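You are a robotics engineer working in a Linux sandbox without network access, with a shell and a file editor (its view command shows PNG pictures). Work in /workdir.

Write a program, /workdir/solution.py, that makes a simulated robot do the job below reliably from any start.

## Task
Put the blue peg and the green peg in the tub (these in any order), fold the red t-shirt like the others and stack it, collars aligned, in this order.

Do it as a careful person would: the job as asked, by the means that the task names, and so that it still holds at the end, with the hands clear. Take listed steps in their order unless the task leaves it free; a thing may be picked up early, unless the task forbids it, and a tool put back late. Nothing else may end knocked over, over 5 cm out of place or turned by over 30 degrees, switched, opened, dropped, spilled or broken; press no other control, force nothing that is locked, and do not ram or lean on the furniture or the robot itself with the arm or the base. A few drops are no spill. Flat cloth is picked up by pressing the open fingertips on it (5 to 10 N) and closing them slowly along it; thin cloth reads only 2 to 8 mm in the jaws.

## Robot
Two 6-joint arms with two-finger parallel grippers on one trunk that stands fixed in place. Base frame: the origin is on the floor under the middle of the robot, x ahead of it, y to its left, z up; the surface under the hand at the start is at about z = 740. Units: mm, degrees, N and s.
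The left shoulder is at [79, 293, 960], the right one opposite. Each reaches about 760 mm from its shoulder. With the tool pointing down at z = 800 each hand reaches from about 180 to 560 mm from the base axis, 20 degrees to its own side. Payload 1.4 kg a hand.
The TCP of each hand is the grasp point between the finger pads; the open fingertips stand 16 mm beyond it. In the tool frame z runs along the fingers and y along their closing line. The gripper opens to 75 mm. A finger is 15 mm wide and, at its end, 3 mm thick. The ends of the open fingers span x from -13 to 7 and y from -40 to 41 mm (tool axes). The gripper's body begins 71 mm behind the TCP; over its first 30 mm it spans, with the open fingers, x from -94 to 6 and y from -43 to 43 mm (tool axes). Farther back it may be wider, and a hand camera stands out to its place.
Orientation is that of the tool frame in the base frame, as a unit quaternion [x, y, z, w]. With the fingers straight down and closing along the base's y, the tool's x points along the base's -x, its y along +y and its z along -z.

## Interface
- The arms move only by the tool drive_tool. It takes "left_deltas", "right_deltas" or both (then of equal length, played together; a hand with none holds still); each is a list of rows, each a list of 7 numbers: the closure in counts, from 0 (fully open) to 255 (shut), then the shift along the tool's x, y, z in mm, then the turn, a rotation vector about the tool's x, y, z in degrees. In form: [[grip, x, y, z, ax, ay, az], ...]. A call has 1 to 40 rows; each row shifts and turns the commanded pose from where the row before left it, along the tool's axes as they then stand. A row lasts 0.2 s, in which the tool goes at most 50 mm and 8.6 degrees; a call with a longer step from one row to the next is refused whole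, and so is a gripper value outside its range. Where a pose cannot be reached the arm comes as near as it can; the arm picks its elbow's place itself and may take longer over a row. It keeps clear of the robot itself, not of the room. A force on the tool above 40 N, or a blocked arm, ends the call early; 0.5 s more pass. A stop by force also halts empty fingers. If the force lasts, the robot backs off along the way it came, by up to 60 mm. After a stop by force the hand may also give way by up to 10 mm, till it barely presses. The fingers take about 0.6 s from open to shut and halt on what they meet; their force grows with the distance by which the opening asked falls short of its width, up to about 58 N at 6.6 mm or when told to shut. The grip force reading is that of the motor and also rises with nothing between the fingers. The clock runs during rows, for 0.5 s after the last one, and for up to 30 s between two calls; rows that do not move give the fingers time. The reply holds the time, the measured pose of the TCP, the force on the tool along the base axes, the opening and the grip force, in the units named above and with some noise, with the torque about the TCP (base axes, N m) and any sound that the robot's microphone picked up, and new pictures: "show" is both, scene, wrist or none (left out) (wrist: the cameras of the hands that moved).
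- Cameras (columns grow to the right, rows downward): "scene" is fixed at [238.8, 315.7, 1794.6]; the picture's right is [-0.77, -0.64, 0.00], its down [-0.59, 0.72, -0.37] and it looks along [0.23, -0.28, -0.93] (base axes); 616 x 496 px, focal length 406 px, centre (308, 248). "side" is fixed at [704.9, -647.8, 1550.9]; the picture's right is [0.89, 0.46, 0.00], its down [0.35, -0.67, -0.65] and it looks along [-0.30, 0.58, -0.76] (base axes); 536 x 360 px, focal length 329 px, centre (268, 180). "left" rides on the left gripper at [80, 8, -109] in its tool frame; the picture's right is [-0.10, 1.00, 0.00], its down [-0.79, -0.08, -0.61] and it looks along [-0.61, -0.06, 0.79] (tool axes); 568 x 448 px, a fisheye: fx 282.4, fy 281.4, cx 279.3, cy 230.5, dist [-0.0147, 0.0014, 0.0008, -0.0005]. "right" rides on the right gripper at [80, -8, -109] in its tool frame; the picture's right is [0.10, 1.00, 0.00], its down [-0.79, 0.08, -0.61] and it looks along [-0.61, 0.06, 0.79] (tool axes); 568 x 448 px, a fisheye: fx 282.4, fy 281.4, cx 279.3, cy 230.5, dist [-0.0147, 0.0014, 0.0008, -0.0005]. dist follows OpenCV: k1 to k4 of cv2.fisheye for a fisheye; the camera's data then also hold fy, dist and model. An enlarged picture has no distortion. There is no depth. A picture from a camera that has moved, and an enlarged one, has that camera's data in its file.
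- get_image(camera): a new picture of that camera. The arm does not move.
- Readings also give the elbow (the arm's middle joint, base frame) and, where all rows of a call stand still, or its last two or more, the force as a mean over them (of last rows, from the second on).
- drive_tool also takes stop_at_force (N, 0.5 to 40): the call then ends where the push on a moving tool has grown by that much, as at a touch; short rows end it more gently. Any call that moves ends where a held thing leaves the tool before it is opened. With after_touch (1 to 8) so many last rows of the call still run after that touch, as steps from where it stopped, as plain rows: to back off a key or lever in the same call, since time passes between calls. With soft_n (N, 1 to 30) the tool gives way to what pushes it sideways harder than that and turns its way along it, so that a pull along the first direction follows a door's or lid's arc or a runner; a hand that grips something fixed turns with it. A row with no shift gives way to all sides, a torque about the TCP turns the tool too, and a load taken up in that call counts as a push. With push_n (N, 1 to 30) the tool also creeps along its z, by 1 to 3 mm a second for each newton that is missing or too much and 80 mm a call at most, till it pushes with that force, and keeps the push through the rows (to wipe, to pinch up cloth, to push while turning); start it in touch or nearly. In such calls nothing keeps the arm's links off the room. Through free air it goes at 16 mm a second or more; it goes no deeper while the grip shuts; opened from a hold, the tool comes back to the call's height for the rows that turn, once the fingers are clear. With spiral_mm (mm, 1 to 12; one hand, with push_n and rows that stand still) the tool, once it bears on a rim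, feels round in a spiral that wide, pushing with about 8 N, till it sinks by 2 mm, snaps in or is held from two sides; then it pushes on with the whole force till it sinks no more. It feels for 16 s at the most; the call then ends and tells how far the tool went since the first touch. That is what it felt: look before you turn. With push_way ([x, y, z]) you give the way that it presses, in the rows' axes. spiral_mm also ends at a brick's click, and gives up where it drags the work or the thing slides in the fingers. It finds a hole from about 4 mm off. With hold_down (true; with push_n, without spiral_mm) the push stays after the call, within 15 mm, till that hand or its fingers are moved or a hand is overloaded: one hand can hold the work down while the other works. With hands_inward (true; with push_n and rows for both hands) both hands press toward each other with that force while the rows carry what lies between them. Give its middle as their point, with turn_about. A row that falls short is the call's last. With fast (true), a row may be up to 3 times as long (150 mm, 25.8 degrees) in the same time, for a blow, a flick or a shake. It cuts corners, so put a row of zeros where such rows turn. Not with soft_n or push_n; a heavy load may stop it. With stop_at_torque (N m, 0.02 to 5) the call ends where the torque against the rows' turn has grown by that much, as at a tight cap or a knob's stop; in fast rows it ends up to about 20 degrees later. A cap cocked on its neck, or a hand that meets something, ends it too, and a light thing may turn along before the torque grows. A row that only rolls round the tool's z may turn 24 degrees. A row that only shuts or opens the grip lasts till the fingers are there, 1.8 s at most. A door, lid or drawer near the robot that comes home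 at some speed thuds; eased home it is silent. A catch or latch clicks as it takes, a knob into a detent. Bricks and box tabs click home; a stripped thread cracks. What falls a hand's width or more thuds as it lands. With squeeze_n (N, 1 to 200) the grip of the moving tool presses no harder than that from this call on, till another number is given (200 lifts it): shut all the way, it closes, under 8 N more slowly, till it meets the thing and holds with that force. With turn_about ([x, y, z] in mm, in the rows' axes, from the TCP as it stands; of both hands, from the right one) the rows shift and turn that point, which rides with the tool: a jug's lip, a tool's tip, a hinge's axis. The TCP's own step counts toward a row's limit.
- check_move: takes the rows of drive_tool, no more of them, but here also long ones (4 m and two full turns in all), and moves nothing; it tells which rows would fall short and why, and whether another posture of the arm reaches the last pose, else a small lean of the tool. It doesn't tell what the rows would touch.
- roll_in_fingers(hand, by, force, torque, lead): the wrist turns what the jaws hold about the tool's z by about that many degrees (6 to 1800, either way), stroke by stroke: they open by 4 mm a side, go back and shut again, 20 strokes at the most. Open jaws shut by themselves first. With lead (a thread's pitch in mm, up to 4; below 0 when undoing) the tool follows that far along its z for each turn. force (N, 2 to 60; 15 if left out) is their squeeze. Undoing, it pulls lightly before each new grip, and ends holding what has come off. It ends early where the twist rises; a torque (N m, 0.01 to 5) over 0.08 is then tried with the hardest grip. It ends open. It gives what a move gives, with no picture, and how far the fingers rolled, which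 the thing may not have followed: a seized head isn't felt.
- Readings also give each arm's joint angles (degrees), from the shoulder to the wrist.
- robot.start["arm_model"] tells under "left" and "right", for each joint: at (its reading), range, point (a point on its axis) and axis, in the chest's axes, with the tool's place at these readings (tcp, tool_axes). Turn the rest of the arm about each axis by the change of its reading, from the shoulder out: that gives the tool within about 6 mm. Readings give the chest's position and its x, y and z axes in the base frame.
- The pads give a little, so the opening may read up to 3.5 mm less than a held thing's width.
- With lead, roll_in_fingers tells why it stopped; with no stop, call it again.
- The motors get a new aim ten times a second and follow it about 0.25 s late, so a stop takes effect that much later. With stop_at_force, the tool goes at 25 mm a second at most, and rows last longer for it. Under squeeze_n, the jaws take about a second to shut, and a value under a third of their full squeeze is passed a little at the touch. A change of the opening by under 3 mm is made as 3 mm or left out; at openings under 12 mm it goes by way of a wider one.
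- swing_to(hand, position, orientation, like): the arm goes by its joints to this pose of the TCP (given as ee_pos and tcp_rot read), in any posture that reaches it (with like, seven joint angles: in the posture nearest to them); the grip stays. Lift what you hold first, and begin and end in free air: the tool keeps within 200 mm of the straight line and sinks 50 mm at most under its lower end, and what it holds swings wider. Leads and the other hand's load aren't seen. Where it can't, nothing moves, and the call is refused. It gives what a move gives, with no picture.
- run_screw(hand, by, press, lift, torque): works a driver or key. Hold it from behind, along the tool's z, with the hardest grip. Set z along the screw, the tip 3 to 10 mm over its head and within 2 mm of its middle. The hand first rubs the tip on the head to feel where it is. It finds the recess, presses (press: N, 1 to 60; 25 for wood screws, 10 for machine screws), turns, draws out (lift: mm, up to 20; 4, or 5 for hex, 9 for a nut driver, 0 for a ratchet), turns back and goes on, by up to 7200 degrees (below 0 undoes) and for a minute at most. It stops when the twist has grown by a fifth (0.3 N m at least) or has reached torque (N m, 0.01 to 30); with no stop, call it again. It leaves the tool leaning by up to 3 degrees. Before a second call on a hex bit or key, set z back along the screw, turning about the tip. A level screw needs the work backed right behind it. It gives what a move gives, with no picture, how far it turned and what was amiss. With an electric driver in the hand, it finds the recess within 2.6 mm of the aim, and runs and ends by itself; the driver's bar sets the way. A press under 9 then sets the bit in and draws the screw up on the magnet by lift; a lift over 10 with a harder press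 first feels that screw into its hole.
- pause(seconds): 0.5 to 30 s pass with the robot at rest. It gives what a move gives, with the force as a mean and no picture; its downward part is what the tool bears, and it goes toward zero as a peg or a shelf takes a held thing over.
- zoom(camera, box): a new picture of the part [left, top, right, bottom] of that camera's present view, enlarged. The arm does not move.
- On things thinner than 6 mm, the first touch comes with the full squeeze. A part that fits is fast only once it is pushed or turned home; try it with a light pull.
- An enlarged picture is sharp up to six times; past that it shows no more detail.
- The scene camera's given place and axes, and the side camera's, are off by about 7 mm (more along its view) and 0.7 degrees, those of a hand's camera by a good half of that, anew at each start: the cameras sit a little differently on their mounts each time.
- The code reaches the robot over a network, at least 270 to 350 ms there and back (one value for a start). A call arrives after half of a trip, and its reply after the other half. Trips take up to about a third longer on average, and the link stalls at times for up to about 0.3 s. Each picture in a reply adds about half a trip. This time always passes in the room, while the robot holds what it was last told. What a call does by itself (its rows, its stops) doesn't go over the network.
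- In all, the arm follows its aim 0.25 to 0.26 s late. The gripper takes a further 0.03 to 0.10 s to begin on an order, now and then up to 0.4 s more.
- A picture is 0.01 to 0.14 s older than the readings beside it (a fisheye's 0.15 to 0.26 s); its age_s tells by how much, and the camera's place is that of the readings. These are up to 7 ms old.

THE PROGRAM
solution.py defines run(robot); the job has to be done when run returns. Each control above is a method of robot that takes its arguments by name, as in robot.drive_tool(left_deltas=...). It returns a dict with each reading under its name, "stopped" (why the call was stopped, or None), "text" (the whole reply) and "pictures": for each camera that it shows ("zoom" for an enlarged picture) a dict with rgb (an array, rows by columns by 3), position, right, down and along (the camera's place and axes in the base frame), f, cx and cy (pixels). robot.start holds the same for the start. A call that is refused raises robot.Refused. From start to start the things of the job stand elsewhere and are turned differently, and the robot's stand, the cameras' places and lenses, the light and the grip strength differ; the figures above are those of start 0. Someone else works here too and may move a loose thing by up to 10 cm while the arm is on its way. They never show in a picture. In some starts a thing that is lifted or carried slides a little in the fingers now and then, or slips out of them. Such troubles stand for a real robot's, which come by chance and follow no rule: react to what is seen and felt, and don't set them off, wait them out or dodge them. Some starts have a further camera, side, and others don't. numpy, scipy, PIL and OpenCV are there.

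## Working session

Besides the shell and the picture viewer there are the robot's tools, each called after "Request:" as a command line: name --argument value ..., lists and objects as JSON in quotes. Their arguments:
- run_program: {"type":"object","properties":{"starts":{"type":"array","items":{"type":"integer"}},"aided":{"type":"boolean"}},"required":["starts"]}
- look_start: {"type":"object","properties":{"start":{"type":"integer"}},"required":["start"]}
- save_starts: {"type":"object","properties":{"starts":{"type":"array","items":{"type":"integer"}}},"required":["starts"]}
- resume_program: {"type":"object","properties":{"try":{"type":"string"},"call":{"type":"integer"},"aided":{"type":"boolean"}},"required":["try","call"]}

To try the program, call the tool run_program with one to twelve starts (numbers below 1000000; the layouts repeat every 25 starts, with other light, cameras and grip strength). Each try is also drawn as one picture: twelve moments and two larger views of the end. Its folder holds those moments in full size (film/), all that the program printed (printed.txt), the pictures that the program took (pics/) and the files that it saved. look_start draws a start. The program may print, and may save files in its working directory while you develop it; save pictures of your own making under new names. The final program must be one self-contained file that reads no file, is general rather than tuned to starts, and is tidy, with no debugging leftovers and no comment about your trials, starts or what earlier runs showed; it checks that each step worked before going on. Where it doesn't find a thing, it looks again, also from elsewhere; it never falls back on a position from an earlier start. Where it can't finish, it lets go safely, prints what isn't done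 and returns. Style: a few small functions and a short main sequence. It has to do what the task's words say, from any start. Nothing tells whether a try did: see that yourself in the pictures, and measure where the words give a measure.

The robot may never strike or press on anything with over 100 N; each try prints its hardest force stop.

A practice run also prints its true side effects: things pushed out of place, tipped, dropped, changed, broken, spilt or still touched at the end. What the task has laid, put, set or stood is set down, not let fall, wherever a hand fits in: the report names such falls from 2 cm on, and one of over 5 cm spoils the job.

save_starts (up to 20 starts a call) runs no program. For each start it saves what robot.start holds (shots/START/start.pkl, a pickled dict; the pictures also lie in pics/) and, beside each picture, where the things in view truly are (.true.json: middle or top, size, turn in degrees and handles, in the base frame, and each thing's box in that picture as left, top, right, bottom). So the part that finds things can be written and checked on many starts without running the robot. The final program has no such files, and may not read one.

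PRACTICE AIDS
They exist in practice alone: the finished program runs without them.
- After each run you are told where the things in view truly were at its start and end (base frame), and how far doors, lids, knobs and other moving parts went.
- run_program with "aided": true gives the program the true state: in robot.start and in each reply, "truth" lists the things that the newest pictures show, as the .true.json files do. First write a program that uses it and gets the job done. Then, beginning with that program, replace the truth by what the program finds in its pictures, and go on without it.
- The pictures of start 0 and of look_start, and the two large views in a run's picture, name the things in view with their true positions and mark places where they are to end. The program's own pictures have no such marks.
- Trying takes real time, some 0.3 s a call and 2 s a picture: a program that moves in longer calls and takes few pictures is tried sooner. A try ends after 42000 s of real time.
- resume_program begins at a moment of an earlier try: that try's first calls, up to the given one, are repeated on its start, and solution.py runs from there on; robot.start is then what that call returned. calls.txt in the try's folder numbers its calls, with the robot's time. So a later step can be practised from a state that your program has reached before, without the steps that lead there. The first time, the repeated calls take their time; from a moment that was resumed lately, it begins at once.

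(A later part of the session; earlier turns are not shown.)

View /workdir/runs/027_start230/film.png

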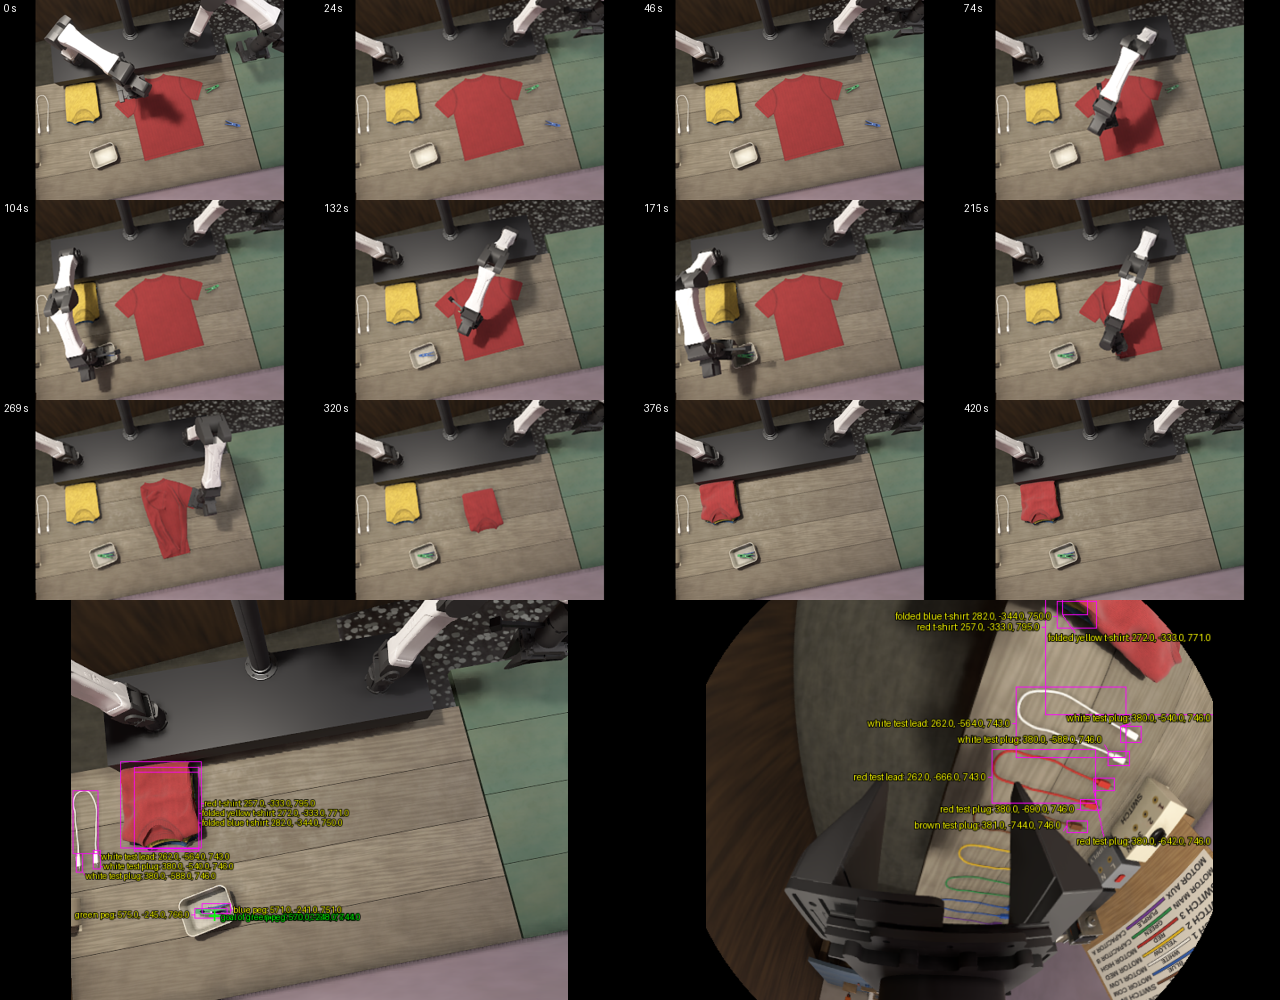

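```bash
cd /workdir/runs; for d in 02[5-7]_start*; do grep -q RESULT $d/log.txt || continue; s=${d#*start}; echo "L$((s%25)) ${d:0:3} yaw $(grep -E "PILE hand" $d/log.txt | tail -1 | sed 's/.*hand \[[^]]*\] //; s/ \[.*//') | $(grep "PLAN [0-9]" $d/log.txt | tail -1| cut -c14-) | $(grep "PLAN first" $d/log.txt | tail -1| cut -c20-) | $(grep "PLAN over" $d/log.txt | tail -1| cut -c19-) | pk $(grep PACKET $d/log.txt | tail -1 | sed 's/.*PACKET \[[^]]*\] //; s/ fill.*//') | $(grep RESULT $d/log.txt | cut -c16-) | $(grep 'TRUTH final' $d/log.txt | tail -1 | sed 's/.*mid/mid/; s/ hem.*//')"; done | sort -V
```

```text
L0 025 yaw 4.2 | 75 0 0 0 | 0 -25 | [105.  20.] [15, 52, 50] | pk 6.0 [202.1 188.7] | [6.1 1.7] [-16.9  -0.2] 6.0 | mid (-9 -11 15) neck (20 -10 38)
L0 026 yaw 4.2 | 75 0 0 0 | 0 -25 | [105.  -0.] 0.5 | pk -3.0 [224.5 193.4] | [4.9 3.9] [ 6.2 12.4] -2.6 | mid (-3 -8 12) neck (105 -25 1)
L0 027 yaw 3.3 | 75 0 0 0 | 0 -25 | [105.  -0.] 0.5 | pk -1.8 [242.8 192.1] | [-8.4 -4.4] [-5.3  2.6] 2.7 | mid (-13 -13 12) neck (102 -6 1)
L1 025 yaw 0.9 | 80 0 0 -20 | -20 -25 | [100.  65.] [36, 52, 26] | pk 5.4 [235.6 199.1] | [-21.8   3.1] [ 0.7 10.5] 0.8 | mid (-12 2 12) neck (106 0 1)
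L1 026 yaw 1.0 | 80 0 8 -20 | -20 -25 | [96. -0.] 1 | pk 0.8 [241.9 203.8] | [-30.8  -7.1] [-6.3 12.7] -0.4 | mid (-7 -1 12) neck (114 2 1)
L1 027 yaw 0.3 | 75 0 16 -20 | -20 -25 | [95. -0.] 1 | pk 3.3 [238.3 189.7] | [ 2.  -5.2] [-0.6  9.3] 0.4 | mid (-3 -8 11) neck (109 -12 1)
L2 025 yaw 3.0 | 75 0 0 -10 | -10 -25 | [105.  -0.] [15, 52, 38] | pk 18.9 [238.  211.4] | [ -5.3 -14.2] [ 2.8 12.8] 0.2 | mid (-14 1 11) neck (108 5 1)
L2 026 yaw 3.1 | 75 0 0 -10 | -10 -25 | [105.   0.] 0.5 | pk 5.5 [195.3 203.7] | [  2.1 -17.4] [-32.4  -4.9] 0.2 | mid (-7 -2 13) neck (9 -5 22)
L2 027 yaw 3.4 | 75 0 0 -10 | -10 -25 | [105.   0.] 0.5 | pk 13.7 [238.  199.2] | [-10.4 -10.6] [-5.8  7.1] 1.6 | mid (-5 -1 11) neck (116 3 -3)
L3 025 yaw 20.5 | 75 0 0 -10 | -10 -25 | [105.   0.] [2, 36, 35] | pk 3.5 [228.7 192. ] | [0.9 4.1] [ 0.1 15.5] -2.9 | mid (-9 1 11) neck (102 -6 1)
L3 026 yaw 21.1 | 75 0 0 -10 | -10 -25 | [105.   0.] 0 | pk 2.7 [221.1 184.8] | [13.  -7.7] [6.4 3.7] 1.2 | mid (-5 -8 12) neck (101 -11 1)
L3 027 yaw 20.2 | 75 0 0 -10 | -10 -25 | [105.   0.] 0 | pk 3.0 [226.6 197.1] | [ 3.5 -7.9] [-1.6  7. ] -0.4 | mid (-5 -5 12) neck (107 -11 1)
L4 025 yaw 10.4 | 75 0 0 -30 | -20 -25 | [105.   5.] [30, 52, 29] | pk 4.9 [241.6 192.5] | [ -7.9 -10.7] [-5.7  3.9] -3.6 | mid (-6 -2 12) neck (117 -13 1)
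L4 027 yaw 10.1 | 75 0 0 -30 | -25 -25 | [105.   0.] 0.5 | pk 8.3 [230.3 217.5] | [ -2.9 -11.7] [-5.1 -5.1] 2.5 | mid (0 -7 12) neck (105 -6 1)
L5 025 yaw -0.7 | 75 0 8 -15 | -15 -25 | [100.   0.] [39, 52, 41] | pk 5.7 [230.7 214.1] | [-10.6   4.1] [7.4 7.1] -1.7 | mid (-8 -4 13) neck (106 -9 1)
L5 026 yaw -0.5 | 75 0 8 -15 | -15 -25 | [100.   0.] 0 | pk 5.4 [237.6 189.4] | [-7.6  3.3] [ 0.4 10.1] 0.1 | mid (-6 -1 13) neck (108 0 1)
L5 027 yaw -1.7 | 75 0 8 -15 | -15 -25 | [100.   0.] 0 | pk 3.5 [236.1 193.4] | [-0.2  3.4] [-7.3 13.6] -0.5 | mid (-14 0 13) neck (93 -4 1)
L6 025 yaw -19.0 | 75 0 8 30 | 25 -25 | [ 80. 105.] [52, 52, 41] | pk 2.0 [240.7 187.1] | [-8.5  3.4] [-12.9  14.2] 7.4 | mid (-23 7 14) neck (77 35 1)
L6 026 yaw -18.8 | 75 0 0 30 | 25 -25 | [105.  60.] 1 | pk 4.7 [232.7 209.7] | [-4.3 -3. ] [-12.3  22.7] 4.2 | mid (-12 -2 11) neck (97 0 1)
L6 027 yaw -18.8 | 75 0 8 30 | 25 -25 | [100.  60.] 1 | pk 1.2 [241.4 185.4] | [-4.3 -3.1] [-4.1 16.9] 9.1 | mid (-14 3 13) neck (103 13 1)
L7 025 yaw 1.8 | 75 0 0 0 | 0 -25 | [105.   5.] [11, 52, 41] | pk 7.6 [203.2 192.8] | [ 2.8 -7.7] [0.3 8.7] -1.7 | mid (-6 0 13) neck (107 14 1)
L7 026 yaw 1.5 | 75 0 0 0 | 0 -25 | [105.   0.] 0 | pk 1.5 [236.7 208.1] | [ -4.4 -16.6] [ 8.4 18.9] -0.9 | mid (-9 -4 10) neck (112 -18 1)
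L7 027 yaw 1.1 | 75 0 0 0 | 0 -25 | [105.  -0.] 0 | pk 0.6 [237.8 194.5] | [-2.1 -5.4] [1.3 5.3] -1.1 | mid (-8 0 12) neck (108 4 7)
L8 025 yaw 13.9 | 75 0 24 -25 | -20 -25 | [91. 25.] [15, 39, 35] | pk -1.1 [206.1 190.8] | [13.4  0.4] [11.6  6.2] -2.1 | mid (-4 -1 12) neck (117 -4 -2)
L8 027 yaw 13.5 | 75 0 16 -25 | 20 -15 | [95. -0.] 0.5 | pk -26.6 [237.6 200.7] | [  3.6 -14.3] [13.8 29. ] -11.5 | mid (-2 8 12) neck (114 -26 1)
L9 025 yaw -0.4 | 75 0 0 5 | 5 -25 | [105.  55.] [11, 42, 41] | pk -0.5 [196.  189.9] | [-30.8  -3. ] [-14.  15.] -10.1 | mid (-30 6 12) neck (72 -26 1)
L9 026 yaw 0.1 | 75 0 0 5 | 5 -25 | [105.   0.] 1 | pk 2.7 [215.6 195.2] | [  2.6 -12.9] [ 1.7 18.1] 2.1 | mid (-7 -9 12) neck (107 -8 1)
L9 027 yaw -0.9 | 75 0 0 0 | 0 -25 | [105.  -0.] 1 | pk 1.6 [239.6 193.4] | [ -3.4 -10.8] [-2.9 17.6] 0.7 | mid (-10 0 11) neck (93 5 1)
L10 025 yaw 7.6 | 75 0 0 0 | 0 -25 | [105.  25.] [2, 36, 38] | pk 6.7 [222.9 193.4] | [  7.3 -10. ] [4.3 6.2] 1.0 | mid (-7 -2 11) neck (103 1 1)
L10 026 yaw 5.8 | 75 0 0 0 | 0 -25 | [105.  -0.] 0.5 | pk 5.1 [216.5 195. ] | [7.3 0.8] [ 5.7 18.7] 1.6 | mid (-5 1 12) neck (111 7 1)
L10 027 yaw 6.3 | 75 0 0 0 | 0 -25 | [105.   0.] 0.5 | pk 8.3 [229.4 184.7] | [5.  1.5] [2.4 6.1] 2.0 | mid (-7 -3 12) neck (106 -4 1)
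L11 027 yaw 10.9 | 75 0 0 -10 | -10 -25 | [105.   0.] 0 | pk 1.4 [246.2 187.4] | [-8.2 -8.5] [-2.8 -2.9] -0.4 | mid (-5 -16 12) neck (114 -21 1)
L12 025 yaw 23.3 | 75 0 80 -40 | -25 -25 | [59.  5.] [15, 39, 38] | pk -2.5 [224.  201.7] | [ 6.8 -4.4] [ 3.3 17. ] -1.3 | mid (-8 8 11) neck (102 -5 1)
L12 026 yaw 22.7 | 75 5 72 -35 | -25 -25 | [58. -0.] 0.5 | pk -1.2 [238.2 193.9] | [-2.5 -7.7] [-0.9 10.1] -1.3 | mid (-10 -7 11) neck (106 -26 1)
```

```bash
cd /workdir/dev; cat mock.py; grep -l -i "touched" ../runs/*/printed.txt | head
```

```text
import sys,os,pickle,json,importlib.util,traceback,copy
import numpy as np,cv2
from scipy.spatial.transform import Rotation
def load_solution():
    sp=importlib.util.spec_from_file_location('sol','/workdir/solution.py'); S=importlib.util.module_from_spec(sp); sp.loader.exec_module(S); return S
FLAT=np.array([(0,55),(22,125),(35,165),(111,256),(199,200),(185,164),(443,163)],float)
def side_poly(stage):
    return [FLAT,np.array([(0,55),(22,125),(100,196),(160,232),(220,170),(280,105),(340,88),(443,80)]),np.array([(0,55),(22,96),(160,90),(443,79)])][stage]
YEL=np.array([(100,0),(112,50),(92,92),(-110,85)],float); YEL=np.r_[YEL,YEL[:0:-1]*[1,-1]]
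class Mock:
    class Refused(Exception): pass
    def __init__(s,S,n,shirt=None,pile=None):
        s.S=S; s.start=pickle.load(open(f'/workdir/shots/{n}/start.pkl','rb')); s.arms={k:S.Arm(k,s.start) for k in S.SIDE}
        s.cmd={k:a.reading for k,a in s.arms.items()}; s.w=dict(left=75.,right=75.); s.t=0; s.shirt=shirt; s.pile=pile; s.stage={1:0,-1:0}; s.poly=None; s.warn=set(); s.cache={}
        s.mount={}
        for k,a in s.arms.items():
            p=s.start['pictures'][k]; t,R=a.reading; s.mount[k]=(R.T@(p['position']-t),{x:R.T@np.array(p[x]) for x in('right','down','along')})
    def polygon(s):
        if s.poly is not None: return s.poly
        return s.shirt.origin+np.r_[[[12,0]],side_poly(s.stage[1]),side_poly(s.stage[-1])[::-1]*[1,-1]]@s.shirt.axes
    def render(s,p):
        S=s.S; im=np.zeros(p['rgb'].shape,np.uint8); im[:]=(140,128,112)
        for poly,z,c in ((s.pile.origin+YEL@s.pile.axes,774,(220,190,60)),(s.polygon(),getattr(s,'z',744),(170,55,60))):
            d=np.concatenate([np.linspace(a,b,30) for a,b in zip(poly,np.roll(poly,-1,0))]); cv2.fillPoly(im,[np.clip(S.project(p,np.c_[d,np.full(len(d),z)]),-5000,5000).round().astype(np.int32)],c)
        return dict(p,rgb=im)
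    def reply(s,show=None,hands=()):
        r=dict(stopped=None,text='',time_s=s.t,pictures={})
        for k,a in s.arms.items():
            t,R=a.chain(a.q)[:2]; j=np.zeros(7); j[s.S.JOINTS]=np.degrees(a.q)
            r.update({k+'_joint angles':j,k+'_grip_width':s.w[k],k+'_ee_pos':t,k+'_tcp_rot':Rotation.from_matrix(R).as_quat(),k+'_wrist_force':[0,0,0]})
            if show and k in hands: r['pictures'][k]=s.render(dict(s.start['pictures'][k],position=t+R@s.mount[k][0],**{x:R@v for x,v in s.mount[k][1].items()}))
        return r
    def goto(s,k,t,R,seed):
        a=s.arms[k]; s.cmd[k]=(t,R); a.q,miss=a.inverse(t+R@s.S.FINGERTIP,R,a.q if seed else None); tip=t+R@s.S.FINGERTIP; cam=tip+R@[80,0,-125]
        who=[f.name for f in traceback.extract_stack() if f.filename.endswith('solution.py') and f.name not in('play','move','_logged','together','peek','swing')][-2:]
        if miss>2: s.warn.add(f'{k} miss {who}')
        if abs(cam[1])<450 and cam[0]<184 and cam[2]<885: s.warn.add(f'{k} camera {who}')
        if abs(tip[1])<450 and tip[2]<850 and tip[0]<170+60*abs(R[0,1])**.5: s.warn.add(f'{k} tip {who}')
    def drive_tool(s,left_deltas=None,right_deltas=None,show=None,**o):
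        hands=[]
        for k,rows in (('left',left_deltas),('right',right_deltas)):
            if not rows: continue
            hands.append(k); assert len(rows)<=40
            for g,*d in rows:
                assert np.linalg.norm(d[:3])<=50 and np.linalg.norm(d[3:])<=8.6 and 0<=g<=255
                t,R=s.cmd[k]; s.goto(k,t+R@d[:3],R@s.S.spin(np.radians(d[3:])),True); s.w[k]=max(7,75*(1-g/255))
        s.t+=0.8+0.2*len(left_deltas or right_deltas); return s.reply(show,hands)
    def pause(s,seconds): return s.reply()
    def swing_to(s,hand,position,orientation):
        s.goto(hand,np.array(position),Rotation.from_quat(orientation).as_matrix(),False); s.t+=2; return s.reply()
    def zoom(s,camera,box):
        p=s.start['pictures']['scene']; k=616/max(box[2]-box[0],box[3]-box[1])
        return dict(pictures=dict(zoom=s.render(dict(p,f=p['f']*k,cx=(p['cx']-box[0])*k,cy=(p['cy']-box[1])*k,rgb=np.zeros((int((box[3]-box[1])*k),int((box[2]-box[0])*k),3))))))
def trial(n,shirt,pile):
    S=load_solution(); S.FRICTION_LAG*=0; S.LAG_PER_REACH*=0; S.STEADY_SAG*=0; S.STIFFNESS*=1e6
    m=Mock(S,n,S.Frame(shirt[:2],shirt[2]),S.Frame(pile[:2],pile[2])); log=[]
    S.say=lambda *a: log.append(' '.join(map(str,a))); S.truth=S.say_picture=S.dump=S.side_view=lambda *a,**k:None
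    if hasattr(S,'_move'): S.Rig.move=S._move
    def after(name,fn):
        f=getattr(S,name)
        def g(*a,**k): r=f(*a,**k); fn(*a); return r
        setattr(S,name,g)
    def hem(rig,sh,side,*a): m.stage[side]=1; m.shirt.origin[0]+=6
    def slv(rig,sh,side,*a): m.stage[side]=2
    after('fold_hem',hem); after('fold_sleeve',slv)
    td=S.Rig.touch_down
    def touch(rig,stage):
        who=[f.name for f in traceback.extract_stack()]
        if 'slide_into_reach' in who: m.shirt.origin[0]=S.COLLAR_X+abs(m.shirt.yaw)-np.clip(abs(m.shirt.world(445,0)[1])-55,0,45)/3
        if 'fold_collar' in who: m.poly=m.shirt.origin+np.array([(50,90),(262,85),(262,-85),(50,-90)])@m.shirt.axes
        return td(rig,stage)
    S.Rig.touch_down=touch
    def col(*a): m.poly=m.shirt.world(170,0)+YEL@m.shirt.axes*1.03; m.z=754
    def stk(*a): m.poly=m.pile.origin+YEL@m.pile.axes*1.03; m.z=794
    after('fold_collar',col); after('stack',stk)
    rig=S.Rig(m); S.P.update(S.VARIANTS.get(n,{}) if isinstance(getattr(S,'VARIANTS',0),dict) else {})
    try: S.fold_and_stack(rig)
    except Exception: log.append('FAILED '+traceback.format_exc()[-500:])
    return log,m.warn
PILES=[(339,-402,4),(276,-421,-1),(298,-392,3),(355,-392,20),(289,-352,10),(272,-333,-2),(347,-464,-20),(319,-392,0),(291,-449,12),(311,-453,-2),(342,-431,6),(327,-391,11),(290,-488,23)]
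if __name__=='__main__':
    import re; os.chdir('/tmp')
    for n in map(int,sys.argv[2:] or range(13)):
        T={t['name']:t for t in json.load(open(f'/workdir/shots/{n}/pics/000_scene.true.json'))['things']}['red t-shirt']
        nk=np.array(T['neck'][:2]); h=np.array(T['own_corners'])[:2,:2].mean(0); yaw=np.degrees(np.arctan2(*(h-nk)[::-1]))
        sh=eval(os.environ['SH']) if 'SH' in os.environ else (nk[0]-12,nk[1],yaw)
        log,warn=trial(n,sh,eval(os.environ['PI']) if 'PI' in os.environ else PILES[n]); print('==',n,warn or '')
        for l in log:
            if re.search(sys.argv[1],l): print('  ',l)
```

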